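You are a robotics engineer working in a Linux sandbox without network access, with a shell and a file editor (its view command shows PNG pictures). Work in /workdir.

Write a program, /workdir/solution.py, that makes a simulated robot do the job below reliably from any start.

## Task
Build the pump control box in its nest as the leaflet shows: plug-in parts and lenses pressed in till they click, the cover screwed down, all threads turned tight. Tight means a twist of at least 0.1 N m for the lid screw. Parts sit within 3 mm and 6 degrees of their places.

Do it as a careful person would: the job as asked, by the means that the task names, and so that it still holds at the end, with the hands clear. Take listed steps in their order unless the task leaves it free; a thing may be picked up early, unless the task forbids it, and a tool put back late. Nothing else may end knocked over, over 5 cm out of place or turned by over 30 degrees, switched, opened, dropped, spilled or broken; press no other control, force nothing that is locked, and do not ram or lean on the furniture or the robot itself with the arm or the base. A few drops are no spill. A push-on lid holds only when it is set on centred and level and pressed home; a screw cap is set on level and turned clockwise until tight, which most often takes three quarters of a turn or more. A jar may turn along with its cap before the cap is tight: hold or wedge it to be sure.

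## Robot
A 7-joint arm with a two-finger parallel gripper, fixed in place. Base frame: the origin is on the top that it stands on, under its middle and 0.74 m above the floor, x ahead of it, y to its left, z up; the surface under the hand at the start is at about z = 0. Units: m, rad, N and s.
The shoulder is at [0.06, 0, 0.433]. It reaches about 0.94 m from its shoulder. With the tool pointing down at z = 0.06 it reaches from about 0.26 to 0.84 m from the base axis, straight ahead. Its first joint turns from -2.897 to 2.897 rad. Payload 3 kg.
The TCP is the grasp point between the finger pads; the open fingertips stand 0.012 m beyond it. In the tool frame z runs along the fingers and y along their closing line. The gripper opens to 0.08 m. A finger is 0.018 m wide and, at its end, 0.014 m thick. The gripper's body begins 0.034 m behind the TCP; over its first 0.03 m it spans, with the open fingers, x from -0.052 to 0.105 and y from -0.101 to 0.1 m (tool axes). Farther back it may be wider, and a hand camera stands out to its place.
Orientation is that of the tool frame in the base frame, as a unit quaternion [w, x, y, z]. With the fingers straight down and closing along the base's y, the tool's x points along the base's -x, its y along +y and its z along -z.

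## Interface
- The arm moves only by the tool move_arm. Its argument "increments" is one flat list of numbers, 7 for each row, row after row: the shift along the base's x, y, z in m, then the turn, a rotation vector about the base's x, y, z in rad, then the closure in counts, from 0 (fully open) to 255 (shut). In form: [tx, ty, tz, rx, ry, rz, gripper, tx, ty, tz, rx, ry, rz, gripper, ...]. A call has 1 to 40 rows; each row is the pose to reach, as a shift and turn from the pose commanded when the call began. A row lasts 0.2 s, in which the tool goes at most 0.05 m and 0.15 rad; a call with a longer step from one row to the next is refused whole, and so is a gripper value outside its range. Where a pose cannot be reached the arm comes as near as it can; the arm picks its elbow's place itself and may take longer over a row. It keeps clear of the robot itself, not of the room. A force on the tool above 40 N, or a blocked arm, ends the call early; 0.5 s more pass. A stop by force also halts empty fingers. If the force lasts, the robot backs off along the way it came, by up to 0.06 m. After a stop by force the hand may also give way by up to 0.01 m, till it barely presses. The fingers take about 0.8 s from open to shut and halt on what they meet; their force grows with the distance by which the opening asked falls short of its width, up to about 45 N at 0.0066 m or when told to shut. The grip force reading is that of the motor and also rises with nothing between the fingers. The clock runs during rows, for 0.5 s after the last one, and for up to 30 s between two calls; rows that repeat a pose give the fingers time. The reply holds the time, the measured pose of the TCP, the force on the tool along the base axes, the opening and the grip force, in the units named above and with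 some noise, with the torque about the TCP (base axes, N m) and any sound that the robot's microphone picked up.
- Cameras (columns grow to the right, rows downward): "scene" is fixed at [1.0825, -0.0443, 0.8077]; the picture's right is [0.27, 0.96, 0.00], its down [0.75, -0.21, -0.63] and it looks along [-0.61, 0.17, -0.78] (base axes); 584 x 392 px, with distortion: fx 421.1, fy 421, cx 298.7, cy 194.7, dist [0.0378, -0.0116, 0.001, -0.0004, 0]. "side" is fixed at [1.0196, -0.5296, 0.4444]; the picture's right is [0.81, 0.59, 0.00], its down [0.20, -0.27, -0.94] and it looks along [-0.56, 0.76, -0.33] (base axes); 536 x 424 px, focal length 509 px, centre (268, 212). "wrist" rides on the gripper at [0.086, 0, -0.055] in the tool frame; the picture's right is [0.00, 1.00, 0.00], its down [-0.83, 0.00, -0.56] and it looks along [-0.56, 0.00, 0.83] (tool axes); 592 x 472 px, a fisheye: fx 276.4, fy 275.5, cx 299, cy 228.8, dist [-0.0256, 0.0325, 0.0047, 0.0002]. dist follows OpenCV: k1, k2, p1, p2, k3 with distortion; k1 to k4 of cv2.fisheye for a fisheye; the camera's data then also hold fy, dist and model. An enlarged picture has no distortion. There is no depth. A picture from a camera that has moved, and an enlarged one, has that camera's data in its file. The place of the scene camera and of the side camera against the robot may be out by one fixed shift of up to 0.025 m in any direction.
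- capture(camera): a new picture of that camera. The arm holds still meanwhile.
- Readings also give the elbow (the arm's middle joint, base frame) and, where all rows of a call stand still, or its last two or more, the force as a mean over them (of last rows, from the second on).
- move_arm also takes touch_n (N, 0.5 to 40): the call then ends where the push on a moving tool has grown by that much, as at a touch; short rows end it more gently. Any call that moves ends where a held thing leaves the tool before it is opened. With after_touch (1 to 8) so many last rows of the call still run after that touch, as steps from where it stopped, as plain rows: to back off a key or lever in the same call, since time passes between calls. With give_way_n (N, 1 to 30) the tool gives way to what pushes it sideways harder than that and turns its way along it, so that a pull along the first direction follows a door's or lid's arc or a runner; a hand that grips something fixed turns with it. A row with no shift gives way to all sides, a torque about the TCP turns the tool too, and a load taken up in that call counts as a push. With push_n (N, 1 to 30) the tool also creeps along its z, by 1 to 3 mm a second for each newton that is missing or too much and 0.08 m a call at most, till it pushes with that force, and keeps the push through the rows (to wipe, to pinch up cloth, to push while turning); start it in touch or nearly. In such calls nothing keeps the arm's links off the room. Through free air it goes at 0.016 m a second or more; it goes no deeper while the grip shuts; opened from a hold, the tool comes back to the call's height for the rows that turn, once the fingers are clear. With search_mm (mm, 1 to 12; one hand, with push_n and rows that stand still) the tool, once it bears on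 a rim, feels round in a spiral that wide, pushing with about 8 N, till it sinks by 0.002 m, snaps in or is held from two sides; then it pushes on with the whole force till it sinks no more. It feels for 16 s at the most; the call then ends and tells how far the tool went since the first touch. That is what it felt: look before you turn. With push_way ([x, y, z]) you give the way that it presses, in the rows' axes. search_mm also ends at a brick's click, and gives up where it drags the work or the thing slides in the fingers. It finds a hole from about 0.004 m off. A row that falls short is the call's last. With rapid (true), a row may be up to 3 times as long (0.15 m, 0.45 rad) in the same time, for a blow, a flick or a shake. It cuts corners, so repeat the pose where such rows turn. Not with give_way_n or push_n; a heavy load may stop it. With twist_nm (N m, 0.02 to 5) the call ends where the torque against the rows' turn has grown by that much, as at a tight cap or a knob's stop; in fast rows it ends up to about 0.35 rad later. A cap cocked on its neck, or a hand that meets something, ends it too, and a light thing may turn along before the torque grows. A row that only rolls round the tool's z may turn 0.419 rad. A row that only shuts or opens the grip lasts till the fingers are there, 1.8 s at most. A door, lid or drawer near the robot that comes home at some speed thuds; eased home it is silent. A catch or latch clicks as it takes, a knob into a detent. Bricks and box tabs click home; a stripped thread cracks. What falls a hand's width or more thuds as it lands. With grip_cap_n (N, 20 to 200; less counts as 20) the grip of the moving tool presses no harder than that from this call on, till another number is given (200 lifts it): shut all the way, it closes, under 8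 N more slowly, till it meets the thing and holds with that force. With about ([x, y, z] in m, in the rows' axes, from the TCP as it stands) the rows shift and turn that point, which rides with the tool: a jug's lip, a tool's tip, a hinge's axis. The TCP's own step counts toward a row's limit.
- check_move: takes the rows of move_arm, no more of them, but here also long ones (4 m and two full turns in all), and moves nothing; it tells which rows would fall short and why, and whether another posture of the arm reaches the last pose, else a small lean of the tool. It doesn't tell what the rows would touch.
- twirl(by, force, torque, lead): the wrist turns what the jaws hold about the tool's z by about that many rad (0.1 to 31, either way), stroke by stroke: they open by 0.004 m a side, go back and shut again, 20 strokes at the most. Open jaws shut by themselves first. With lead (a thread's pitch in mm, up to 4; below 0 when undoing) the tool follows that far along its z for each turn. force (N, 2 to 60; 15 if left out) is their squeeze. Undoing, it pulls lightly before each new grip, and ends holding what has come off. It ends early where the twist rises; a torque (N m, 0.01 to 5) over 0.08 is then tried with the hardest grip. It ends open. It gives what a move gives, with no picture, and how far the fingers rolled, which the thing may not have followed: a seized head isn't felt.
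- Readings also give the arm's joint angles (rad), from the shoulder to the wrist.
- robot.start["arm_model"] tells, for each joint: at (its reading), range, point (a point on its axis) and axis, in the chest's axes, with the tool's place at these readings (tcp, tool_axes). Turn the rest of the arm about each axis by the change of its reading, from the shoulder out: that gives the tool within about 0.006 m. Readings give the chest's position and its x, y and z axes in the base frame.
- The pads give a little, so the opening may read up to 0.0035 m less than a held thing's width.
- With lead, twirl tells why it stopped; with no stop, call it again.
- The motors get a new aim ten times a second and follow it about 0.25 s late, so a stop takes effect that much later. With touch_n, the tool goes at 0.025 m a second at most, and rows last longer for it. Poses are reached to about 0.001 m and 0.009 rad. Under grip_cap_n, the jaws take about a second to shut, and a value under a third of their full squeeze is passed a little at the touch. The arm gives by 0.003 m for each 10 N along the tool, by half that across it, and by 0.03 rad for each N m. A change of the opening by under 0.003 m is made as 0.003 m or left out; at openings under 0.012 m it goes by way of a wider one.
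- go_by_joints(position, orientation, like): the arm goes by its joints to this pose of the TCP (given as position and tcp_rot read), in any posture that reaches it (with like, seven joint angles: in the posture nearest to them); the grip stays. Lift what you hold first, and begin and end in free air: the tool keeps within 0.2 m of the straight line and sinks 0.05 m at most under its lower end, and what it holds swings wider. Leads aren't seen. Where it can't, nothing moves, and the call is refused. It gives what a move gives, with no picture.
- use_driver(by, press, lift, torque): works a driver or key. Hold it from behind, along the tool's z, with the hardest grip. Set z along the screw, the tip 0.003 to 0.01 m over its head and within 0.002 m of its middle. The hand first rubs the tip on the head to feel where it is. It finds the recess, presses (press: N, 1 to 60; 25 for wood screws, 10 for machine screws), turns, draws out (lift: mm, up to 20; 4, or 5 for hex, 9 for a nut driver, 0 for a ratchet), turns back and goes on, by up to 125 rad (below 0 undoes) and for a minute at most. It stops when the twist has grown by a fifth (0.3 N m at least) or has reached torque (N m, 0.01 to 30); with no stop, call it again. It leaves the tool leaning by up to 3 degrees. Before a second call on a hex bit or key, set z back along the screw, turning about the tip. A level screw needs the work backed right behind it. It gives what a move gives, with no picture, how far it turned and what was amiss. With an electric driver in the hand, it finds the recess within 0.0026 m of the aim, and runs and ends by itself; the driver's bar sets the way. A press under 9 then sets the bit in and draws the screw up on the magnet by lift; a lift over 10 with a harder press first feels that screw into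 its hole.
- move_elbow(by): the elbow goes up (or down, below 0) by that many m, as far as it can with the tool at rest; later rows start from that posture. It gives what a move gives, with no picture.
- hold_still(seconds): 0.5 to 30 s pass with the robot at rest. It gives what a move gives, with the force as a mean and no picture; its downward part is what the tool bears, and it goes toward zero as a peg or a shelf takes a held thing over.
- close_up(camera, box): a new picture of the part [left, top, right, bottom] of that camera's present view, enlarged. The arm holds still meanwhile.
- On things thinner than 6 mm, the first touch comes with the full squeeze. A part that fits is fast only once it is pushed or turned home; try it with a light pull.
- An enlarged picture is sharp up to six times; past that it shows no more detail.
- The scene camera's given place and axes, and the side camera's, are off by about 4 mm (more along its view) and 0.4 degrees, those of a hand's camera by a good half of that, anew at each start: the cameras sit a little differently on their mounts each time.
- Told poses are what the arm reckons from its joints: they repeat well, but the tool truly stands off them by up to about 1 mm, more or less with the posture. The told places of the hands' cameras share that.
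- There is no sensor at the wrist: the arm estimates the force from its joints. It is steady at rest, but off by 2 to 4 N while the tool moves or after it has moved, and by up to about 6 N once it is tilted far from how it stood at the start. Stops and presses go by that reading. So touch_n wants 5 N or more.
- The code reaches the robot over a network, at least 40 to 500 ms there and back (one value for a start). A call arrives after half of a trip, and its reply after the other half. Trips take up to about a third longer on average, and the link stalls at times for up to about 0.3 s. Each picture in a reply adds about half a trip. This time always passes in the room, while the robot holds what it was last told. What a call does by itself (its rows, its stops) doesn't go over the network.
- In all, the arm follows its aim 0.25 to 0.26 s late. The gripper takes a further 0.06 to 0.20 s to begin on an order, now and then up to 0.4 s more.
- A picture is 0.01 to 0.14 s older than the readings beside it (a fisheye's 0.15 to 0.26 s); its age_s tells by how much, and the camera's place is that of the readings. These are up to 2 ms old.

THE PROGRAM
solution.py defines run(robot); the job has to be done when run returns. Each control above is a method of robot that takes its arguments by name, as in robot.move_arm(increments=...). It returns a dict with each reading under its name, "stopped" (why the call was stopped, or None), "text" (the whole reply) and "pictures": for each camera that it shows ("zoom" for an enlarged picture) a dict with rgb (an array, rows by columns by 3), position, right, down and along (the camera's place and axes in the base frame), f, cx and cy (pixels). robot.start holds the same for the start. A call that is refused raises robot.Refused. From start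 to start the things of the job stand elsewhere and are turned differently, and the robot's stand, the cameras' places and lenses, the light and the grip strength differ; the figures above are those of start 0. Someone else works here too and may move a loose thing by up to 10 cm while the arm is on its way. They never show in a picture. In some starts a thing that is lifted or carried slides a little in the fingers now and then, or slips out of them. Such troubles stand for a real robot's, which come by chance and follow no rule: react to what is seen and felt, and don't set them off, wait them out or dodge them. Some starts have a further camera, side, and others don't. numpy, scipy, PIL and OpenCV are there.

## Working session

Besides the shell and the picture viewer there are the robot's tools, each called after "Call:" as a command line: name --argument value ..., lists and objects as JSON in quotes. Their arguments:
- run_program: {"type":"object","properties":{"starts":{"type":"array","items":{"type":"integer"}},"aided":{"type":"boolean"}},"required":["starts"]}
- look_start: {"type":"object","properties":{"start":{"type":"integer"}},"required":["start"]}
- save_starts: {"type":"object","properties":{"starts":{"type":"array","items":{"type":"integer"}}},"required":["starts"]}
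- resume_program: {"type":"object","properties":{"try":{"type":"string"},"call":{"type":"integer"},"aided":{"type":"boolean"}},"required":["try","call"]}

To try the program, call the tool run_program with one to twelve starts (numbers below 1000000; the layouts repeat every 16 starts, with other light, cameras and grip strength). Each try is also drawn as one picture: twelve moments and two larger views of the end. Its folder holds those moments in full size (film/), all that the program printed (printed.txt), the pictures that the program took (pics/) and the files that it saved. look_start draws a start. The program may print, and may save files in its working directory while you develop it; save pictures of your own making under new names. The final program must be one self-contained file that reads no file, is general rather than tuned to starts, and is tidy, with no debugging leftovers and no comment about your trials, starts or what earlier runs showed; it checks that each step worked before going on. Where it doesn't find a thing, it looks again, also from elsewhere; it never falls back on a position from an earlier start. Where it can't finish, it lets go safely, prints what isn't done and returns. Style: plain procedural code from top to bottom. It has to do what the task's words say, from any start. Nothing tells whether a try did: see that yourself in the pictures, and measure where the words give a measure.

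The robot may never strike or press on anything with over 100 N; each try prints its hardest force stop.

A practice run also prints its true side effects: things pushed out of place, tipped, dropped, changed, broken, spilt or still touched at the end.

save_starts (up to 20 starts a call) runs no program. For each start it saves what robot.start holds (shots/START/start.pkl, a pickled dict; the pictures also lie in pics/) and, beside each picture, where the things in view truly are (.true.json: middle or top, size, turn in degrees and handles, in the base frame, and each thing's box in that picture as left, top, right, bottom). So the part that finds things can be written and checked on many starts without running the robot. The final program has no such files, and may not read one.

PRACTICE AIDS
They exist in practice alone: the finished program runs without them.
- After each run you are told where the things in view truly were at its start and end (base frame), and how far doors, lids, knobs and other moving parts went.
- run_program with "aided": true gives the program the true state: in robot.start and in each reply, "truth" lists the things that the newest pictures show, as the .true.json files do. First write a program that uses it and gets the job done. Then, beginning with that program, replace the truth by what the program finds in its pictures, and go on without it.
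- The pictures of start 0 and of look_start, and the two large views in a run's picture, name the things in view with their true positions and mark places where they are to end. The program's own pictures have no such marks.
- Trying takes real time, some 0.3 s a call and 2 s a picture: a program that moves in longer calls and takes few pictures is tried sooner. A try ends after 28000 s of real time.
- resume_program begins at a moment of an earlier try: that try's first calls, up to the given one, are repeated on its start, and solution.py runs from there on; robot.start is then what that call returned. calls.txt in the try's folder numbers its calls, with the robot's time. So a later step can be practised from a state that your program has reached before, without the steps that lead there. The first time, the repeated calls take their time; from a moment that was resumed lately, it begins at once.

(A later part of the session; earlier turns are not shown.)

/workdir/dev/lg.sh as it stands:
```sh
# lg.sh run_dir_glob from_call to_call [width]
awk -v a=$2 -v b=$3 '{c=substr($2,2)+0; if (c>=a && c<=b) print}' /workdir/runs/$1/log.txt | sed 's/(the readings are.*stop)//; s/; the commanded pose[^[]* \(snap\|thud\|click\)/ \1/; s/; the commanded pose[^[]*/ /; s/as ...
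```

Call:
run_program --starts '[48,49,50,51,52,53,54,55,56,57,58,59]' --aided true

```text
start 48: the program ran to its end; ended at 3368 s after 1324 calls; force stops 0; side effects: none; picture: runs/039_start48/film.png
truly, at the start (base frame, m): cable grommet middle [0.391, 0.08, 0.009], turned -12.0 degrees; cable grommet middle [0.252, 0.163, 0.009], turned 11.0 degrees; cable grommet middle [0.177, 0.058, 0.009], turned 27.0 degrees; control board middle [0.207, 0.342, 0.014], turned -4.0 degrees; control box cover middle [-0.039, 0.327, 0.029], turned 10.0 degrees; mains plug middle [0.649, 0.135, 0.013], turned 36.0 degrees; motor plug middle [0.575, 0.079, 0.013], turned 10.0 degrees; sensor plug middle [0.754, 0.242, 0.013], turned 25.0 degrees; fuse carrier middle [0.792, 0.14, 0.012], turned 3.0 degrees; fuse carrier middle [0.86, 0.191, 0.012], turned -24.0 degrees; motor relay middle [0.637, 0.234, 0.018], turned 24.0 degrees; program module middle [0.576, 0.142, 0.016], turned -30.0 degrees; plug-in capacitor middle [0.727, 0.13, 0.022], turned -1.0 degrees; green lamp lens middle [0.625, 0.3, 0.014], turned 0.0 degrees; red lamp lens middle [0.67, 0.3, 0.014], turned 0.0 degrees; lid screw middle [0.715, 0.3, 0.016], turned 0.0 degrees
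truly, at the end (base frame, m): cable grommet middle [0.404, 0.191, 0.023], turned 0.0 degrees; cable grommet middle [0.451, 0.19, 0.023], turned 0.0 degrees; cable grommet middle [0.497, 0.19, 0.023], turned 0.0 degrees; control board middle [0.451, 0.272, 0.034], turned 0.0 degrees; control box cover middle [-0.039, 0.327, 0.029], turned 10.0 degrees; mains plug middle [0.405, 0.232, 0.035], turned -180.0 degrees; motor plug middle [0.451, 0.232, 0.035], turned 0.0 degrees; sensor plug middle [0.497, 0.232, 0.035], turned 0.0 degrees; fuse carrier middle [0.497, 0.268, 0.034], turned 0.0 degrees; fuse carrier middle [0.405, 0.269, 0.034], turned 0.0 degrees; motor relay middle [0.497, 0.307, 0.041], turned 1.0 degrees; program module middle [0.451, 0.308, 0.038], turned -180.0 degrees; plug-in capacitor middle [0.405, 0.305, 0.044], turned 118.0 degrees; green lamp lens middle [0.625, 0.3, 0.014], turned 0.0 degrees; red lamp lens middle [0.67, 0.3, 0.014], turned 0.0 degrees; lid screw middle [0.715, 0.3, 0.016], turned 0.0 degrees
real 6117 c92 grommet: dropped | c278 board: dropped | c338 relay: dropped | c413 capacitor: dropped | c516 module: dropped | c950 sensor plug: it is not in its seat | c1053 motor plug: dropped | c1125 mains plug: it is not in its seat | c1324 The box is built.

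start 49: the program ran to its end; ended at 945 s after 353 calls; force stops 0; side effects: none; picture: runs/039_start49/film.png
truly, at the start (base frame, m): cable grommet middle [0.322, -0.048, 0.009], turned -58.0 degrees; cable grommet middle [0.276, -0.046, 0.009], turned -36.0 degrees; cable grommet middle [0.291, 0.029, 0.009], turned -1.0 degrees; control board middle [0.383, 0.078, 0.014], turned -39.0 degrees; control box cover middle [0.245, 0.285, 0.029], turned -37.0 degrees; mains plug middle [0.609, -0.278, 0.013], turned -3.0 degrees; motor plug middle [0.448, -0.346, 0.013], turned -39.0 degrees; sensor plug middle [0.597, -0.476, 0.013], turned -50.0 degrees; fuse carrier middle [0.561, -0.493, 0.012], turned -86.0 degrees; fuse carrier middle [0.709, -0.451, 0.012], turned -59.0 degrees; motor relay middle [0.438, -0.283, 0.018], turned -38.0 degrees; program module middle [0.5, -0.336, 0.016], turned -25.0 degrees; plug-in capacitor middle [0.732, -0.244, 0.022], turned -75.0 degrees; green lamp lens middle [0.654, -0.23, 0.014], turned -45.0 degrees; red lamp lens middle [0.686, -0.261, 0.014], turned -45.0 degrees; lid screw middle [0.718, -0.293, 0.016], turned -45.0 degrees
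truly, at the end (base frame, m): cable grommet middle [0.322, -0.048, 0.009], turned -58.0 degrees; cable grommet middle [0.276, -0.046, 0.009], turned -36.0 degrees; cable grommet middle [0.291, 0.029, 0.009], turned -1.0 degrees; control board middle [0.383, 0.078, 0.014], turned -39.0 degrees; control box cover middle [0.505, -0.131, 0.061], turned -45.0 degrees; mains plug middle [0.609, -0.278, 0.013], turned -3.0 degrees; motor plug middle [0.448, -0.346, 0.013], turned -39.0 degrees; sensor plug middle [0.597, -0.476, 0.013], turned -50.0 degrees; fuse carrier middle [0.561, -0.493, 0.012], turned -86.0 degrees; fuse carrier middle [0.709, -0.451, 0.012], turned -59.0 degrees; motor relay middle [0.438, -0.283, 0.018], turned -38.0 degrees; program module middle [0.5, -0.336, 0.016], turned -25.0 degrees; plug-in capacitor middle [0.732, -0.244, 0.022], turned -75.0 degrees; green lamp lens middle [0.452, -0.146, 0.078], turned -46.0 degrees; red lamp lens middle [0.489, -0.183, 0.078], turned -42.0 degrees; lid screw middle [0.465, -0.072, 0.078], turned -50.0 degrees
real 1839 c123 screw: it is not in its seat | GAVE UP screw | c203 screw: dropped | GAVE UP screw | c284 green lens: dropped | c353 The box is built.

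start 50: the program ran to its end; ended at 2509 s after 885 calls; force stops 5, the hardest at 60 N; side effects: none; picture: runs/039_start50/film.png
truly, at the start (base frame, m): cable grommet middle [0.401, 0.135, 0.009], turned -35.0 degrees; cable grommet middle [0.255, 0.172, 0.009], turned 11.0 degrees; cable grommet middle [0.191, 0.127, 0.009], turned -12.0 degrees; control board middle [0.232, 0.275, 0.014], turned 0.0 degrees; control box cover middle [0.008, 0.404, 0.029], turned 12.0 degrees; mains plug middle [0.611, 0.164, 0.013], turned -24.0 degrees; motor plug middle [0.668, 0.192, 0.013], turned 26.0 degrees; sensor plug middle [0.628, 0.05, 0.013], turned -16.0 degrees; fuse carrier middle [0.684, 0.123, 0.012], turned 16.0 degrees; fuse carrier middle [0.844, 0.099, 0.012], turned 18.0 degrees; motor relay middle [0.607, 0.252, 0.018], turned -11.0 degrees; program module middle [0.614, 0.124, 0.016], turned 9.0 degrees; plug-in capacitor middle [0.76, 0.23, 0.022], turned -16.0 degrees; green lamp lens middle [0.625, 0.3, 0.014], turned 0.0 degrees; red lamp lens middle [0.67, 0.3, 0.014], turned 0.0 degrees; lid screw middle [0.715, 0.3, 0.016], turned 0.0 degrees
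truly, at the end (base frame, m): cable grommet middle [0.404, 0.19, 0.023], turned 0.0 degrees; cable grommet middle [0.45, 0.191, 0.023], turned 0.0 degrees; cable grommet middle [0.496, 0.19, 0.023], turned -180.0 degrees; control board middle [0.357, 0.381, 0.035], turned -10.0 degrees; control box cover middle [0.008, 0.404, 0.029], turned 12.0 degrees; mains plug middle [0.611, 0.164, 0.013], turned -24.0 degrees; motor plug middle [0.668, 0.192, 0.013], turned 26.0 degrees; sensor plug middle [0.628, 0.05, 0.013], turned -16.0 degrees; fuse carrier middle [0.684, 0.123, 0.012], turned 16.0 degrees; fuse carrier middle [0.844, 0.099, 0.012], turned 18.0 degrees; motor relay middle [0.607, 0.252, 0.018], turned -11.0 degrees; program module middle [0.614, 0.124, 0.016], turned 9.0 degrees; plug-in capacitor middle [0.76, 0.23, 0.022], turned -16.0 degrees; green lamp lens middle [0.625, 0.3, 0.014], turned 0.0 degrees; red lamp lens middle [0.67, 0.3, 0.014], turned 0.0 degrees; lid screw middle [0.715, 0.3, 0.016], turned 0.0 degrees
real 4812 ol passed its limit at 4 | c109 grommet: stopped in row 2: the force on the tool passed its limit at 6 | c137 grommet: stopped in row 2: the force on the tool passed its limit at 5 | c162 grommet: stopped in row 2: the force on the tool passed its limit at 4 | c194 grommet: stopped in row 5: the force on the tool passed its limit at 4 | c272 grommet: dropped | c518 grommet: dropped | c818 board: dropped | GAVE UP board | c884 Stopped: not found. Not built in: board, relay, capacitor, module, fus

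start 51: the program ran to its end; ended at 2718 s after 994 calls; force stops 4, the hardest at 50 N; side effects: none; picture: runs/039_start51/film.png
truly, at the start (base frame, m): cable grommet middle [0.331, 0.12, 0.009], turned -1.0 degrees; cable grommet middle [0.262, 0.087, 0.009], turned -30.0 degrees; cable grommet middle [0.222, 0.139, 0.009], turned -12.0 degrees; control board middle [0.212, 0.284, 0.014], turned -11.0 degrees; control box cover middle [-0.023, 0.39, 0.029], turned 24.0 degrees; mains plug middle [0.648, 0.156, 0.013], turned -4.0 degrees; motor plug middle [0.624, 0.107, 0.013], turned -19.0 degrees; sensor plug middle [0.751, 0.213, 0.013], turned 6.0 degrees; fuse carrier middle [0.724, 0.13, 0.012], turned -35.0 degrees; fuse carrier middle [0.851, 0.092, 0.012], turned 39.0 degrees; motor relay middle [0.628, 0.258, 0.018], turned -24.0 degrees; program module middle [0.699, 0.247, 0.016], turned 33.0 degrees; plug-in capacitor middle [0.782, 0.128, 0.022], turned -25.0 degrees; green lamp lens middle [0.625, 0.3, 0.014], turned 0.0 degrees; red lamp lens middle [0.67, 0.3, 0.014], turned 0.0 degrees; lid screw middle [0.715, 0.3, 0.016], turned 0.0 degrees
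truly, at the end (base frame, m): cable grommet middle [0.404, 0.19, 0.023], turned -180.0 degrees; cable grommet middle [0.45, 0.19, 0.023], turned 0.0 degrees; cable grommet middle [0.496, 0.19, 0.023], turned 0.0 degrees; control board middle [0.45, 0.272, 0.034], turned 0.0 degrees; control box cover middle [-0.023, 0.39, 0.029], turned 24.0 degrees; mains plug middle [0.404, 0.232, 0.035], turned -180.0 degrees; motor plug middle [0.45, 0.232, 0.035], turned 0.0 degrees; sensor plug middle [0.496, 0.232, 0.035], turned 0.0 degrees; fuse carrier middle [0.496, 0.268, 0.035], turned 0.0 degrees; fuse carrier middle [0.404, 0.268, 0.034], turned 180.0 degrees; motor relay middle [0.495, 0.306, 0.041], turned 0.0 degrees; program module middle [0.45, 0.308, 0.038], turned 0.0 degrees; plug-in capacitor middle [0.404, 0.304, 0.044], turned 13.0 degrees; green lamp lens middle [0.625, 0.3, 0.014], turned 0.0 degrees; red lamp lens middle [0.67, 0.3, 0.014], turned 0.0 degrees; lid screw middle [0.715, 0.3, 0.016], turned 0.0 degrees
real 5620 c68 grommet: dropped | c186 grommet: dropped | c342 board: dropped | c523 fuse: it is not in its seat | c544 fuse: the fingers have not found it | c557 fuse: the fingers have not found it | c567 fuse: the fingers have not found it | c593 fuse: the fingers have not found it | c743 motor plug: it is not in its seat | c898 mains plug: dropped | c994 The box is built.

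start 52: the program ran to its end; ended at 7229 s after 2469 calls; force stops 9, the hardest at 206 N; side effects: none; picture: runs/039_start52/film.png
truly, at the start (base frame, m): cable grommet middle [0.383, 0.137, 0.009], turned -7.0 degrees; cable grommet middle [0.233, 0.204, 0.009], turned 1.0 degrees; cable grommet middle [0.171, 0.149, 0.009], turned -26.0 degrees; control board middle [0.213, 0.302, 0.014], turned 0.0 degrees; control box cover middle [-0.033, 0.328, 0.029], turned -39.0 degrees; mains plug middle [0.607, 0.259, 0.013], turned 16.0 degrees; motor plug middle [0.573, 0.069, 0.013], turned -8.0 degrees; sensor plug middle [0.752, 0.187, 0.013], turned -44.0 degrees; fuse carrier middle [0.681, 0.197, 0.012], turned -10.0 degrees; fuse carrier middle [0.825, 0.125, 0.012], turned -4.0 degrees; motor relay middle [0.657, 0.346, 0.018], turned -21.0 degrees; program module middle [0.727, 0.328, 0.016], turned -6.0 degrees; plug-in capacitor middle [0.657, 0.119, 0.022], turned -16.0 degrees; green lamp lens middle [0.625, 0.3, 0.014], turned 0.0 degrees; red lamp lens middle [0.67, 0.3, 0.014], turned 0.0 degrees; lid screw middle [0.715, 0.3, 0.016], turned 0.0 degrees
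truly, at the end (base frame, m): cable grommet middle [0.404, 0.191, 0.023], turned 0.0 degrees; cable grommet middle [0.45, 0.191, 0.023], turned 0.0 degrees; cable grommet middle [0.496, 0.191, 0.023], turned 0.0 degrees; control board middle [0.451, 0.274, 0.034], turned 0.0 degrees; control box cover middle [-0.033, 0.328, 0.029], turned -39.0 degrees; mains plug middle [0.405, 0.234, 0.035], turned 180.0 degrees; motor plug middle [0.456, 0.246, 0.034], turned 0.0 degrees; sensor plug middle [0.497, 0.234, 0.035], turned 0.0 degrees; fuse carrier middle [0.497, 0.27, 0.035], turned 180.0 degrees; fuse carrier middle [0.805, 0.124, 0.012], turned -5.0 degrees; motor relay middle [0.497, 0.307, 0.041], turned 0.0 degrees; program module middle [0.519, 0.115, 0.004], turned 104.0 degrees; plug-in capacitor middle [0.405, 0.306, 0.044], turned 19.0 degrees; green lamp lens middle [0.625, 0.3, 0.014], turned 0.0 degrees; red lamp lens middle [0.67, 0.3, 0.014], turned 0.0 degrees; lid screw middle [0.715, 0.3, 0.016], turned 0.0 degrees
real 10488 y as muc | c2172 motor plug: stopped in row 19: the force on the tool changed by as muc | c2181 motor plug: stopped in row 19: the force on the tool changed by as muc | c2189 motor plug: stopped in row 19: the force on the tool changed by as muc | c2200 motor plug: stopped in row 19: the force on the tool changed by as muc | c2209 motor plug: stopped in row 19: the force on the tool passed its limit  | GAVE UP motor plug | c2229 mains plug: the fingers have not found it | c2469 The box is built.

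start 53: the program ran to its end; ended at 1589 s after 514 calls; force stops 1, the hardest at 40 N; side effects: none; picture: runs/039_start53/film.png
truly, at the start (base frame, m): cable grommet middle [0.355, 0.112, 0.009], turned -39.0 degrees; cable grommet middle [0.215, 0.258, 0.009], turned 2.0 degrees; cable grommet middle [0.238, 0.21, 0.009], turned 13.0 degrees; control board middle [0.227, 0.343, 0.014], turned 2.0 degrees; control box cover middle [-0.011, 0.399, 0.029], turned -5.0 degrees; mains plug middle [0.666, 0.2, 0.013], turned 28.0 degrees; motor plug middle [0.547, 0.114, 0.013], turned -41.0 degrees; sensor plug middle [0.675, 0.252, 0.013], turned 30.0 degrees; fuse carrier middle [0.788, 0.209, 0.012], turned -33.0 degrees; fuse carrier middle [0.87, 0.163, 0.012], turned 25.0 degrees; motor relay middle [0.61, 0.253, 0.018], turned -20.0 degrees; program module middle [0.725, 0.238, 0.016], turned -18.0 degrees; plug-in capacitor middle [0.628, 0.139, 0.022], turned 24.0 degrees; green lamp lens middle [0.625, 0.3, 0.014], turned 0.0 degrees; red lamp lens middle [0.67, 0.3, 0.014], turned 0.0 degrees; lid screw middle [0.715, 0.3, 0.016], turned 0.0 degrees
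truly, at the end (base frame, m): 
real 4372 to take it | c245 grommet: there is no room to take it | c259 grommet: there is no room to take it | c273 grommet: there is no room to take it | c287 grommet: there is no room to take it | c300 grommet: there is no room to take it | c314 grommet: there is no room to take it | c328 grommet: there is no room to take it | GAVE UP grommet | c342 grommet: dropped | c394 grommet: dropped | c445 board: dropped | GAVE UP board | c513 Stopped: not found. Not built in: board, relay, capacitor, module, fus

start 54: the program ran to its end; ended at 2176 s after 892 calls; force stops 1, the hardest at 47 N; side effects: none; picture: runs/039_start54/film.png
truly, at the start (base frame, m): cable grommet middle [0.336, 0.089, 0.009], turned 22.0 degrees; cable grommet middle [0.247, 0.167, 0.009], turned -6.0 degrees; cable grommet middle [0.17, 0.181, 0.009], turned 17.0 degrees; control board middle [0.209, 0.278, 0.014], turned 8.0 degrees; control box cover middle [-0.031, 0.375, 0.029], turned 18.0 degrees; mains plug middle [0.529, 0.07, 0.013], turned 38.0 degrees; motor plug middle [0.674, 0.083, 0.013], turned 29.0 degrees; sensor plug middle [0.75, 0.098, 0.013], turned 24.0 degrees; fuse carrier middle [0.832, 0.102, 0.012], turned -35.0 degrees; fuse carrier middle [0.827, 0.149, 0.012], turned -15.0 degrees; motor relay middle [0.622, 0.225, 0.018], turned 3.0 degrees; program module middle [0.699, 0.359, 0.016], turned 34.0 degrees; plug-in capacitor middle [0.629, 0.127, 0.022], turned 0.0 degrees; green lamp lens middle [0.625, 0.3, 0.014], turned -3.0 degrees; red lamp lens middle [0.67, 0.3, 0.014], turned 0.0 degrees; lid screw middle [0.715, 0.3, 0.016], turned 0.0 degrees
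truly, at the end (base frame, m): cable grommet middle [0.405, 0.19, 0.023], turned 0.0 degrees; cable grommet middle [0.451, 0.19, 0.023], turned 0.0 degrees; cable grommet middle [0.497, 0.19, 0.023], turned 0.0 degrees; control board middle [0.45, 0.272, 0.034], turned 0.0 degrees; control box cover middle [-0.031, 0.375, 0.029], turned 18.0 degrees; mains plug middle [0.405, 0.232, 0.035], turned 0.0 degrees; motor plug middle [0.451, 0.232, 0.035], turned 0.0 degrees; sensor plug middle [0.496, 0.232, 0.035], turned 0.0 degrees; fuse carrier middle [0.405, 0.268, 0.035], turned 0.0 degrees; fuse carrier middle [0.497, 0.268, 0.034], turned 0.0 degrees; motor relay middle [0.424, 0.149, 0.009], turned 13.0 degrees; program module middle [0.45, 0.308, 0.038], turned 0.0 degrees; plug-in capacitor middle [0.404, 0.304, 0.044], turned 159.0 degrees; green lamp lens middle [0.625, 0.3, 0.014], turned -3.0 degrees; red lamp lens middle [0.67, 0.3, 0.014], turned 0.0 degrees; lid screw middle [0.715, 0.3, 0.016], turned 0.0 degrees
real 4211 ach its pose | c372 relay: the arm does not reach its pose | c375 relay: the arm does not reach its pose | c378 relay: the arm does not reach its pose | c381 relay: the arm does not reach its pose | c384 relay: the arm does not reach its pose | c387 relay: the arm does not reach its pose | c390 relay: the arm does not reach its pose | GAVE UP relay | c406 capacitor: dropped | c489 module: dropped | c671 fuse: dropped | c771 sensor plug: dropped | c855 mains plug: dropped | c892 The box is built.

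start 55: the program ran to its end; ended at 4038 s after 1466 calls; force stops 0; side effects: none; picture: runs/039_start55/film.png
truly, at the start (base frame, m): cable grommet middle [0.335, 0.146, 0.009], turned -10.0 degrees; cable grommet middle [0.318, 0.102, 0.009], turned 12.0 degrees; cable grommet middle [0.228, 0.086, 0.009], turned 21.0 degrees; control board middle [0.214, 0.299, 0.014], turned 2.0 degrees; control box cover middle [-0.01, 0.375, 0.029], turned -21.0 degrees; mains plug middle [0.604, 0.132, 0.013], turned 14.0 degrees; motor plug middle [0.673, 0.167, 0.013], turned -10.0 degrees; sensor plug middle [0.751, 0.143, 0.013], turned -2.0 degrees; fuse carrier middle [0.824, 0.158, 0.012], turned -21.0 degrees; fuse carrier middle [0.74, 0.173, 0.012], turned 11.0 degrees; motor relay middle [0.544, 0.112, 0.018], turned 24.0 degrees; program module middle [0.684, 0.24, 0.016], turned -19.0 degrees; plug-in capacitor middle [0.781, 0.247, 0.022], turned -32.0 degrees; green lamp lens middle [0.625, 0.3, 0.014], turned 0.0 degrees; red lamp lens middle [0.67, 0.3, 0.014], turned 0.0 degrees; lid screw middle [0.715, 0.3, 0.016], turned 0.0 degrees
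truly, at the end (base frame, m): cable grommet middle [0.405, 0.19, 0.023], turned 0.0 degrees; cable grommet middle [0.451, 0.19, 0.023], turned 0.0 degrees; cable grommet middle [0.497, 0.19, 0.023], turned -180.0 degrees; control board middle [0.451, 0.272, 0.034], turned 0.0 degrees; control box cover middle [-0.01, 0.375, 0.029], turned -21.0 degrees; mains plug middle [0.558, 0.113, 0.013], turned 12.0 degrees; motor plug middle [0.451, 0.232, 0.035], turned 0.0 degrees; sensor plug middle [0.496, 0.232, 0.035], turned 0.0 degrees; fuse carrier middle [0.638, 0.023, 0.012], turned -43.0 degrees; fuse carrier middle [0.496, 0.268, 0.034], turned -180.0 degrees; motor relay middle [0.497, 0.306, 0.04], turned 0.0 degrees; program module middle [0.451, 0.308, 0.038], turned 0.0 degrees; plug-in capacitor middle [0.405, 0.304, 0.044], turned 6.0 degrees; green lamp lens middle [0.625, 0.3, 0.014], turned 0.0 degrees; red lamp lens middle [0.67, 0.3, 0.014], turned 0.0 degrees; lid screw middle [0.715, 0.3, 0.016], turned 0.0 degrees
real 6642 c90 grommet: dropped | c165 board: dropped | c250 relay: it is not in its seat | c409 module: dropped | c455 fuse: dropped | c477 fuse: the fingers have not found it | GAVE UP fuse | c1054 mains plug: dropped | GAVE UP mains plug | c1466 The box is built.

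start 56: the program ran to its end; ended at 2999 s after 1126 calls; force stops 0; side effects: none; picture: runs/039_start56/film.png
truly, at the start (base frame, m): cable grommet middle [0.293, -0.174, 0.009], turned -65.0 degrees; cable grommet middle [0.248, -0.069, 0.009], turned -49.0 degrees; cable grommet middle [0.255, 0.043, 0.009], turned -3.0 degrees; control board middle [0.364, 0.073, 0.014], turned -52.0 degrees; control box cover middle [0.261, 0.265, 0.029], turned -41.0 degrees; mains plug middle [0.507, -0.338, 0.013], turned -34.0 degrees; motor plug middle [0.551, -0.365, 0.013], turned -30.0 degrees; sensor plug middle [0.734, -0.363, 0.013], turned -23.0 degrees; fuse carrier middle [0.629, -0.459, 0.012], turned -88.0 degrees; fuse carrier middle [0.719, -0.414, 0.012], turned -9.0 degrees; motor relay middle [0.478, -0.292, 0.018], turned -43.0 degrees; program module middle [0.647, -0.302, 0.016], turned -25.0 degrees; plug-in capacitor middle [0.711, -0.204, 0.022], turned -32.0 degrees; green lamp lens middle [0.654, -0.23, 0.014], turned -45.0 degrees; red lamp lens middle [0.686, -0.261, 0.014], turned -45.0 degrees; lid screw middle [0.718, -0.293, 0.016], turned -45.0 degrees
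truly, at the end (base frame, m): cable grommet middle [0.421, -0.151, 0.023], turned -45.0 degrees; cable grommet middle [0.454, -0.183, 0.023], turned -45.0 degrees; cable grommet middle [0.487, -0.216, 0.023], turned -45.0 degrees; control board middle [0.513, -0.125, 0.034], turned -45.0 degrees; control box cover middle [0.261, 0.265, 0.029], turned -41.0 degrees; mains plug middle [0.452, -0.121, 0.035], turned 135.0 degrees; motor plug middle [0.484, -0.153, 0.035], turned 136.0 degrees; sensor plug middle [0.517, -0.185, 0.035], turned -45.0 degrees; fuse carrier middle [0.542, -0.16, 0.035], turned -45.0 degrees; fuse carrier middle [0.477, -0.095, 0.034], turned 135.0 degrees; motor relay middle [0.569, -0.133, 0.04], turned -45.0 degrees; program module middle [0.538, -0.099, 0.038], turned -45.0 degrees; plug-in capacitor middle [0.503, -0.069, 0.044], turned -10.0 degrees; green lamp lens middle [0.654, -0.23, 0.014], turned -45.0 degrees; red lamp lens middle [0.686, -0.261, 0.014], turned -45.0 degrees; lid screw middle [0.718, -0.293, 0.016], turned -45.0 degrees
real 5941 c145 grommet: it is not in its seat | c305 board: dropped | c442 fuse: dropped | c672 sensor plug: dropped | c853 motor plug: it is not in its seat | c983 mains plug: dropped | c1126 The box is built.

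start 57: the program ran to its end; ended at 1757 s after 679 calls; force stops 0; side effects: none; picture: runs/039_start57/film.png
truly, at the start (base frame, m): cable grommet middle [0.268, 0.185, 0.009], turned -31.0 degrees; cable grommet middle [0.327, 0.115, 0.009], turned -20.0 degrees; cable grommet middle [0.213, 0.103, 0.009], turned -8.0 degrees; control board middle [0.201, 0.287, 0.014], turned -12.0 degrees; control box cover middle [-0.012, 0.269, 0.029], turned 7.0 degrees; mains plug middle [0.647, 0.182, 0.013], turned -17.0 degrees; motor plug middle [0.586, 0.055, 0.013], turned -30.0 degrees; sensor plug middle [0.74, 0.264, 0.013], turned -3.0 degrees; fuse carrier middle [0.721, 0.134, 0.012], turned -24.0 degrees; fuse carrier middle [0.845, 0.185, 0.012], turned 18.0 degrees; motor relay middle [0.622, 0.231, 0.018], turned 7.0 degrees; program module middle [0.742, 0.232, 0.016], turned 1.0 degrees; plug-in capacitor middle [0.789, 0.357, 0.022], turned 6.0 degrees; green lamp lens middle [0.625, 0.3, 0.014], turned 0.0 degrees; red lamp lens middle [0.67, 0.3, 0.014], turned 0.0 degrees; lid screw middle [0.715, 0.3, 0.016], turned 0.0 degrees
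truly, at the end (base frame, m): cable grommet middle [0.268, 0.185, 0.009], turned -31.0 degrees; cable grommet middle [0.327, 0.115, 0.009], turned -20.0 degrees; cable grommet middle [0.213, 0.103, 0.009], turned -8.0 degrees; control board middle [0.101, 0.298, 0.014], turned -8.0 degrees; control box cover middle [0.451, 0.265, 0.061], turned 0.0 degrees; mains plug middle [0.647, 0.182, 0.013], turned -17.0 degrees; motor plug middle [0.586, 0.055, 0.013], turned -30.0 degrees; sensor plug middle [0.74, 0.264, 0.013], turned -3.0 degrees; fuse carrier middle [0.721, 0.134, 0.012], turned -24.0 degrees; fuse carrier middle [0.845, 0.185, 0.012], turned 18.0 degrees; motor relay middle [0.622, 0.231, 0.018], turned 7.0 degrees; program module middle [0.742, 0.232, 0.016], turned 1.0 degrees; plug-in capacitor middle [0.789, 0.357, 0.022], turned 6.0 degrees; green lamp lens middle [0.425, 0.217, 0.078], turned 59.0 degrees; red lamp lens middle [0.477, 0.217, 0.078], turned -4.0 degrees; lid screw middle [0.369, 0.259, 0.078], turned 96.0 degrees
real 3527 c109 cover: dropped | c213 screw: it is not in its seat | GAVE UP screw | c293 screw: dropped | GAVE UP screw | c394 green lens: it is not in its seat | c566 red lens: dropped | c679 The box is built.

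start 58: the program ran to its end; ended at 379 s after 286 calls; force stops 0; side effects: none; picture: runs/039_start58/film.png
truly, at the start (base frame, m): cable grommet middle [0.337, 0.103, 0.009], turned 12.0 degrees; cable grommet middle [0.208, 0.143, 0.009], turned -31.0 degrees; cable grommet middle [0.194, 0.09, 0.009], turned 24.0 degrees; control board middle [0.212, 0.276, 0.014], turned 8.0 degrees; control box cover middle [-0.038, 0.345, 0.029], turned 11.0 degrees; mains plug middle [0.517, 0.142, 0.013], turned 12.0 degrees; motor plug middle [0.584, 0.067, 0.013], turned 26.0 degrees; sensor plug middle [0.636, 0.12, 0.013], turned 31.0 degrees; fuse carrier middle [0.739, 0.101, 0.012], turned -38.0 degrees; fuse carrier middle [0.87, 0.184, 0.012], turned -24.0 degrees; motor relay middle [0.61, 0.234, 0.018], turned -26.0 degrees; program module middle [0.684, 0.149, 0.016], turned 19.0 degrees; plug-in capacitor middle [0.793, 0.352, 0.022], turned -8.0 degrees; green lamp lens middle [0.625, 0.3, 0.014], turned 0.0 degrees; red lamp lens middle [0.67, 0.3, 0.014], turned 0.0 degrees; lid screw middle [0.715, 0.3, 0.016], turned 0.0 degrees
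truly, at the end (base frame, m): cable grommet middle [0.404, 0.191, 0.023], turned 1.0 degrees; cable grommet middle [0.225, 0.131, 0.009], turned -30.0 degrees; cable grommet middle [0.194, 0.09, 0.009], turned 24.0 degrees; control board middle [0.212, 0.276, 0.014], turned 8.0 degrees; control box cover middle [-0.038, 0.345, 0.029], turned 11.0 degrees; mains plug middle [0.517, 0.142, 0.013], turned 12.0 degrees; motor plug middle [0.584, 0.067, 0.013], turned 26.0 degrees; sensor plug middle [0.636, 0.12, 0.013], turned 31.0 degrees; fuse carrier middle [0.739, 0.101, 0.012], turned -38.0 degrees; fuse carrier middle [0.87, 0.184, 0.012], turned -24.0 degrees; motor relay middle [0.61, 0.234, 0.018], turned -26.0 degrees; program module middle [0.684, 0.149, 0.016], turned 19.0 degrees; plug-in capacitor middle [0.793, 0.352, 0.022], turned -8.0 degrees; green lamp lens middle [0.625, 0.3, 0.014], turned 0.0 degrees; red lamp lens middle [0.67, 0.3, 0.014], turned 0.0 degrees; lid screw middle [0.715, 0.3, 0.016], turned 0.0 degrees
real 396 board: the arm does not reach its pose | c257 board: the arm does not reach its pose | c261 board: the arm does not reach its pose | c265 board: the arm does not reach its pose | c269 board: the arm does not reach its pose | c273 board: the arm does not reach its pose | c277 board: the arm does not reach its pose | c281 board: the arm does not reach its pose | c285 board: the arm does not reach its pose | GAVE UP board | c285 Stopped: the board cannot be built in. Not built in: board, relay, cap

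start 59: the program ran to its end; ended at 1911 s after 680 calls; force stops 0; side effects: none; picture: runs/039_start59/film.png
truly, at the start (base frame, m): cable grommet middle [0.281, 0.125, 0.009], turned -25.0 degrees; cable grommet middle [0.237, 0.062, 0.009], turned -19.0 degrees; cable grommet middle [0.18, 0.093, 0.009], turned -25.0 degrees; control board middle [0.222, 0.303, 0.014], turned -1.0 degrees; control box cover middle [-0.008, 0.364, 0.029], turned 18.0 degrees; mains plug middle [0.606, 0.155, 0.013], turned -20.0 degrees; motor plug middle [0.636, 0.258, 0.013], turned 20.0 degrees; sensor plug middle [0.712, 0.139, 0.013], turned -22.0 degrees; fuse carrier middle [0.72, 0.232, 0.012], turned 20.0 degrees; fuse carrier middle [0.804, 0.193, 0.012], turned -23.0 degrees; motor relay middle [0.569, 0.114, 0.018], turned -22.0 degrees; program module middle [0.671, 0.178, 0.016], turned -15.0 degrees; plug-in capacitor middle [0.729, 0.346, 0.022], turned 35.0 degrees; green lamp lens middle [0.625, 0.3, 0.014], turned 0.0 degrees; red lamp lens middle [0.67, 0.3, 0.014], turned 0.0 degrees; lid screw middle [0.715, 0.3, 0.016], turned 0.0 degrees
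truly, at the end (base frame, m): cable grommet middle [0.281, 0.125, 0.009], turned -25.0 degrees; cable grommet middle [0.237, 0.062, 0.009], turned -19.0 degrees; cable grommet middle [0.18, 0.093, 0.009], turned -25.0 degrees; control board middle [0.222, 0.303, 0.014], turned -1.0 degrees; control box cover middle [0.449, 0.265, 0.061], turned 0.0 degrees; mains plug middle [0.606, 0.155, 0.013], turned -20.0 degrees; motor plug middle [0.636, 0.258, 0.013], turned 20.0 degrees; sensor plug middle [0.712, 0.139, 0.013], turned -22.0 degrees; fuse carrier middle [0.72, 0.232, 0.012], turned 20.0 degrees; fuse carrier middle [0.804, 0.193, 0.012], turned -23.0 degrees; motor relay middle [0.569, 0.114, 0.018], turned -22.0 degrees; program module middle [0.671, 0.178, 0.016], turned -15.0 degrees; plug-in capacitor middle [0.729, 0.346, 0.022], turned 35.0 degrees; green lamp lens middle [0.423, 0.217, 0.078], turned 45.0 degrees; red lamp lens middle [0.475, 0.217, 0.078], turned 126.0 degrees; lid screw middle [0.511, 0.293, 0.078], turned -147.0 degrees
real 4078 c73 cover: dropped | c139 screw: dropped | GAVE UP screw | c225 screw: dropped | c284 screw: there is no room to take it | c315 screw: there is no room to take it | c343 screw: there is no room to take it | GAVE UP screw | c408 green lens: dropped | c533 red lens: dropped | c680 The box is built.
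```

```bash
cd /workdir; ls runs | tail -12; for s in 48 49 50 51 52 53 54 55 56 57 58 59; do echo "$s $(grep -c DROP runs/039_start$s/log.txt) drops, $(grep -c make_out runs/039_start$s/log.txt) make_outs"; done; sh dev/lg.sh 039_start58 60 130 170
```

```text
039_start48
039_start49
039_start50
039_start51
039_start52
039_start53
039_start54
039_start55
039_start56
039_start57
039_start58
039_start59
48 10 drops, 34 make_outs
49 5 drops, 11 make_outs
50 4 drops, 25 make_outs
51 8 drops, 22 make_outs
52 10 drops, 71 make_outs
53 4 drops, 22 make_outs
54 9 drops, 17 make_outs
55 6 drops, 41 make_outs
56 8 drops, 27 make_outs
57 5 drops, 27 make_outs
58 2 drops, 0 make_outs
59 5 drops, 32 make_outs
c60 grip grommet at [336.9 102.8 0. 12. ] yaw 12 pitch 0 side 0 w 11 d 12 open 23 P0>0 
c64 take gap 10.5 
c65 DROP grommet seat [403. 191. 78.]
c71 check_grip v70 kept 0.31 slid 0.31 [0. 0. 0.] [0. 0. 0.]
c71 fit line_up base v70 0.77/0.38 [ 0.6 -0.2 0. 0. 0. -0. ]
c75 press 6 [403.8 191.1 43.9] F [ 0.4 -2.4 5.8] 
c79 see_in_seat v78 0.79 [ 0.1 0.2 0.1 -0.1 0. 0.1] 
c85 press 6 [403.3 190.5 44. ] F [ 0.4 -2.7 4.1] 
c86 bear 14 1 [403.3 190.5 43.9] F [ 0.6 -3.7 12.3]
c90 tips -0.2 
c90 ==== grommet real 215
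c90 grip grommet at [206.3 143.1 0. 148.9] yaw 149 pitch -20 side 0 w 11 d 12 open 19 P0>0 
c95 grip grommet at [206.6 143.3 0. 148.6] yaw 149 pitch -20 side 0 w 11 d 12 open 19 P0>0 
c99 take gap 10.5 
c99 DROP grommet lift [222. 133. 61.]
c102 PRINT grommet: dropped
c107 PRINT grommet: the arm does not reach its pose
c111 PRINT grommet: the arm does not reach its pose
c115 PRINT grommet: the arm does not reach its pose
c119 PRINT grommet: the arm does not reach its pose
c123 PRINT grommet: the arm does not reach its pose
c127 PRINT grommet: the arm does not reach its pose
```

```bash
cd /workdir; grep -n "limit at" runs/039_start5[0-4]/log.txt | grep -v PRINT | sed 's/(the readings are.*stop)//; s/; the commanded pose[^[]*/ /; s/the force on the tool passed its limit/LIMIT/; s/runs.039_//; s/log.txt:[0-9]*://' | cut -c1-150
```

```text
start50/ 163 c78    >> stopped in row 4: LIMIT at 40 N  [405.3 190.4  62.8] gap 0.0 [ 0.1 -2.6  2.8]
start50/ 210 c109    >> stopped in row 2: LIMIT at 60 N  [405.2 191.1  62.6] gap 0.0 [ 2.4 -0.7  2.3]
start50/ 256 c137    >> stopped in row 2: LIMIT at 56 N  [405.7 190.9  62.8] gap 0.0 [ 2.5 -0.5  7.2]
start50/ 298 c162    >> stopped in row 2: LIMIT at 49 N  [405.6 191.7  63. ] gap 0.3 [ 1.4 -1.9  2.8]
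start50/ 353 c194    >> stopped in row 5: LIMIT at 40 N  [404.6 190.2  63. ] gap 0.0 [-0.4 -1.9  4.1]
start51/ 352 c150    >> stopped in row 2: LIMIT at 45 N  [451.6 189.8  61.7] gap 0.0 [-0.7 -0.1  5.2]
start51/1003 c404    >> stopped in row 2: LIMIT at 50 N  [499.3 306.4  78.4] gap 0.3 [-1.9 -0.9  0.4]
start51/1316 c544    >> stopped in row 1: LIMIT at 49 N  [348.7 294.5  56.6] gap 5.9 [0.2 1.6 2.5]
start51/1649 c593    >> stopped in row 1: LIMIT at 40 N  [364.6 298.5  48. ] gap 0.0 [0.6 0.2 1.6]
start52/5323 c1742    >> stopped in row 5: LIMIT at 40 N  [586.9 251.5  26.8] gap 0.0 [-1.8  1.9  1.3]
start52/5897 c1912    >> stopped in row 4: LIMIT at 47 N  [450.3 235.1  57. ] gap 0.0 [-2.2  2.6 -0.3]
start52/5914 c1922    >> stopped in row 4: LIMIT at 47 N  [450.3 234.4  57. ] gap 0.0 [-2.1  1.8  0.6]
start52/5933 c1933    >> stopped in row 6: LIMIT at 43 N  [450.6 234.   57.1] gap 0.0 [-1.2  0.8  0. ]
start52/6168 c2045    >> stopped in row 4: LIMIT at 96 N  [450.7 235.6  56.9] gap 0.0 [-1.5  1.4 -0.1]
start52/6213 c2072    >> stopped in row 8: LIMIT at 40 N  [449.4 235.3  57.2] gap 0.0 [-1.5  1.9 -0.9]
start52/6298 c2120    >> stopped in row 2: LIMIT at 120 N  [450.5 236.3  57.1] gap 0.0 [-2.1  2.6  0.9]
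start52/6323 c2137    >> stopped in row 2: LIMIT at 206 N  [453.9 236.6  58.6] gap 0.0 [-1.1  1.9  0.1]
start52/6481 c2209    >> stopped in row 19: LIMIT at 40 N  [444.7 245.5  57. ] gap 24.0 [-3.3  2.  -0.4]
start53/ 306 c129    >> stopped in row 9: LIMIT at 40 N  [412.  183.1  44.2] gap 10.5 [-0.7 -2.6  0.4]
start54/ 511 c232    >> stopped in row 2: LIMIT at 47 N  [451.2 274.1  68.3] gap 0.0 [ 0.8 -0.1 -0.1]
```

```bash
cd /workdir; sh dev/lg.sh 039_start52 1880 1935 150; echo; sh dev/lg.sh 039_start52 2105 2140 150; grep "^c\(190[6-9]\|191[0-3]\|211[5-9]\|212[0-1]\|213[2-8]\) " runs/039_start52/trace.txt | cut -c1-170
```

```text
c1880 grip sensor plug at [639.3 27.3 0. 2.1] yaw 2 pitch 0 side -0 w 12 d 10 open 24 P0>0 
c1884 take gap 11.3 
c1887 check_grip v1886 kept 0.66 slid 0.67 [-0.3 0.1 -0. ] [-0. -0. -0.]
c1887 fit line_up board v1886 0.83/0.51 [-0. 0.2 0. 0. 0. -0. ]
c1890 press 6 [495.8 234.4 54. ] F [-0.5 0.4 5.1] 
c1892 >> None snap [495.9 234.3 49.7] gap 11.3 [-1.2 1.9 14.5]
c1892 bear 32 2 [495.9 234.3 49.7] F [-1.2 1.9 14.5]
c1894 feel_in proud -0.1 
c1896 ==== motor plug real 9236
c1896 grip motor plug at [572.7 69.7 0. 172.1] yaw -8 pitch 0 side 0 w 12 d 10 open 24 P0>0 
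c1899 grip motor plug at [572.7 69.7 0. 172.1] yaw -8 pitch 0 side 0 w 12 d 10 open 24 P0>0 
c1903 take gap 11.3 
c1904 DROP motor plug seat [450. 235. 89.]
c1910 check_grip v1909 kept 0.27 slid 0.37 [0. 0. 0.] [0. 0. 0.]
c1910 fit line_up board v1909 0.82/0.67 [-0. -0.1 0. 0. 0. 0.2]
c1912 >> row 4: LIMIT at 47 N [450.3 235.1 57. ] gap 0.0 [-2.2 2.6 -0.3]
c1912 press 6 [450.3 235.1 57. ] F [-2.2 2.6 -0.3] 
c1916 see_in_seat v1915 0.61 [-0.3 0.3 1.4 -0.1 -0. 0.2] 
c1921 press 6 [450.1 234.9 56.8] F [-2.2 1.6 6. ] 
c1922 >> row 4: LIMIT at 47 N [450.3 234.4 57. ] gap 0.0 [-2.1 1.8 0.6]
c1922 bear 32 1 [450.3 234.4 57. ] F [-2.1 1.8 0.6]
c1926 tips -2.5 
c1932 press 6 [449.9 234.7 56.7] F [-4.5 1.4 5.7] 
c1933 >> row 6: LIMIT at 43 N [450.6 234. 57.1] gap 0.0 [-1.2 0.8 0. ]
c1933 bear 32 1 [450.6 234. 57.1] F [-1.2 0.8 0. ]
c1935 tips -2.4 

c2106 bear 32 5 [450.9 239.3 46.3] F [-8.5 4.1 31.4]
c2109 feel_in proud 0.7 
c2113 see_in_seat v2112 0.64 [ 0.4 0. 2.3 -0. 0. -0. ] 
c2118 press 6 [451. 236.1 57.1] F [-4.9 1.8 5.6] 
c2120 >> row 2: LIMIT at 120 N [450.5 236.3 57.1] gap 0.0 [-2.1 2.6 0.9]
c2120 bear 32 2 [450.5 236.3 57.1] F [-2.1 2.6 0.9]
c2122 tips -2.4 
c2132 press 6 [450.8 235.7 57.1] F [-4.2 0.4 4.7] 
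c2136 bear 32 4 [451.1 235.3 56.7] F [-7.4 -2.4 30.2]
c2137 >> row 2: LIMIT at 206 N [453.9 236.6 58.6] gap 0.0 [-1.1 1.9 0.1]
c2138 tips -2.8 
c1906 5889.5 set_in/steady [450.  234.7 103.5] roll -0.54 lean [-0.1 -0.1] gap 24.3 F [-1.7  2.1  0.4] q [0.67, 0.49, -0.09, 2.48, 0.22, 0.18, 0.38] 
c1907 5890.6 set_in/set_fingers [450.  234.7 103.5] roll -0.54 lean [-0.1 -0.1] gap 0.0 F [-1.7  1.9  0.4] q [0.67, 0.49, -0.09, 2.48, 0.22, 0.18, 0.38] 
c1908 5892.2 travel/move [450.  234.7 103.5] roll -0.54 lean [-0.1 -0.1] gap 0.0 F [-1.8  2.   0.4] q [0.67, 0.49, -0.09, 2.48, 0.22, 0.18, 0.38] 
c1909 5893.4 enlarge/steady [450.  234.7 103.5] roll -0.54 lean [-0.1 -0.1] gap 0.0 F [-1.6  2.4  0.4] q [0.67, 0.49, -0.09, 2.48, 0.22, 0.18, 0.38] 
c1910 5893.4 view_for/enlarge [450.  234.7 103.5] roll -0.54 lean [-0.1 -0.1] gap 0.0 F [-1.6  2.4  0.4] q [] 
c1911 5896.0 settle/move [449.8 235.   61.2] roll -0.54 lean [-0.1 -0.1] gap 0.0 F [-2.9  2.   0.2] q [0.63, 0.62, -0.04, 2.43, 0.23, 0.1, 0.36] 
c1912 5897.4 feel_in/press [450.3 235.1  57. ] roll -0.54 lean [ 0.  -0.3] gap 0.0 F [-2.2  2.6 -0.3] q [0.63, 0.63, -0.04, 2.42, 0.23, 0.08, 0.36] 
c1913 5898.5 recover/set_fingers [450.6 234.6  57. ] roll -0.54 lean [ 0.  -0.3] gap 4.1 F [-1.8  1.7 -0.4] q [0.62, 0.63, -0.04, 2.42, 0.23, 0.08, 0.36] 
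c2115 6287.1 settle/move [450.5 235.6  74. ] roll 1.03 lean [ 0. -0.] gap 0.0 F [-2.5  1.3 -0.4] q [0.43, 0.58, 0.06, 2.44, -0.26, 0.12, -0.83] 
c2116 6289.6 press_with_fingertips/press [450.5 235.5  59.2] roll 1.03 lean [ 0. -0.] gap 0.0 F [-3.6  1.1  0.3] q [0.45, 0.63, 0.04, 2.42, -0.26, 0.1, -0.82] 
c2117 6292.2 press_with_fingertips/press [450.9 236.1  57.1] roll 1.03 lean [ 0. -0.] gap 0.0 F [-3.9  1.2  5.3] q [0.45, 0.64, 0.04, 2.42, -0.26, 0.09, -0.82] 
c2118 6294.7 press_with_fingertips/press [451.  236.1  57.1] roll 1.02 lean [ 0.2 -0. ] gap 0.0 F [-4.9  1.8  5.6] q [0.45, 0.64, 0.04, 2.42, -0.27, 0.09, -0.82] 
c2119 6296.7 bear/bear [451.  236.4  57. ] roll 1.03 lean [ 0.2 -0. ] gap 0.0 F [-4.6  0.1 15.9] q [0.45, 0.64, 0.04, 2.42, -0.27, 0.09, -0.82] 
c2120 6297.8 bear/bear [450.5 236.3  57.1] roll 1.03 lean [ 0.3 -0. ] gap 0.0 F [-2.1  2.6  0.9] q [0.44, 0.64, 0.05, 2.42, -0.27, 0.09, -0.82] 
c2121 6298.9 bear/bear [451.2 236.   57.2] roll 1.03 lean [ 0.2 -0.1] gap 0.0 F [-3.3  3.   2.2] q [0.44, 0.64, 0.05, 2.42, -0.27, 0.09, -0.82] 
c2132 6315.4 press_with_fingertips/press [450.8 235.7  57.1] roll 1.03 lean [-0.1  0.1] gap 0.0 F [-4.2  0.4  4.7] q [0.44, 0.63, 0.04, 2.42, -0.28, 0.1, -0.81] 
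c2133 6317.4 bear/bear [450.8 235.7  57. ] roll 1.03 lean [ 0.1 -0.1] gap 0.0 F [-6.4  0.  14.5] q [0.44, 0.64, 0.04, 2.42, -0.28, 0.09, -0.81] 
c2134 6319.3 bear/bear [450.9 235.6  56.9] roll 1.03 lean [ 0.1 -0.1] gap 0.0 F [-8.5 -3.8 27.1] q [0.44, 0.64, 0.04, 2.42, -0.28, 0.09, -0.81] 
c2135 6320.6 bear/bear [451.  235.5  56.8] roll 1.03 lean [ 0.2 -0. ] gap 0.0 F [-6.6 -1.8 26.9] q [0.44, 0.64, 0.05, 2.42, -0.28, 0.09, -0.81] 
c2136 6321.9 bear/bear [451.1 235.3  56.7] roll 1.03 lean [ 0.2 -0. ] gap 0.0 F [-7.4 -2.4 30.2] q [0.44, 0.64, 0.05, 2.42, -0.28, 0.09, -0.81] 
c2137 6323.0 bear/bear [453.9 236.6  58.6] roll 1.03 lean [ 0.2 -0.1] gap 0.0 F [-1.1  1.9  0.1] q [0.43, 0.63, 0.05, 2.41, -0.28, 0.1, -0.82] 
c2138 6324.6 press_with_fingertips/move [447.6 234.2  97. ] roll 1.03 lean [ 0.2 -0. ] gap 0.0 F [-1.   3.  -0.8] q [0.39, 0.51, 0.09, 2.48, -0.27, 0.16, -0.83] 
```

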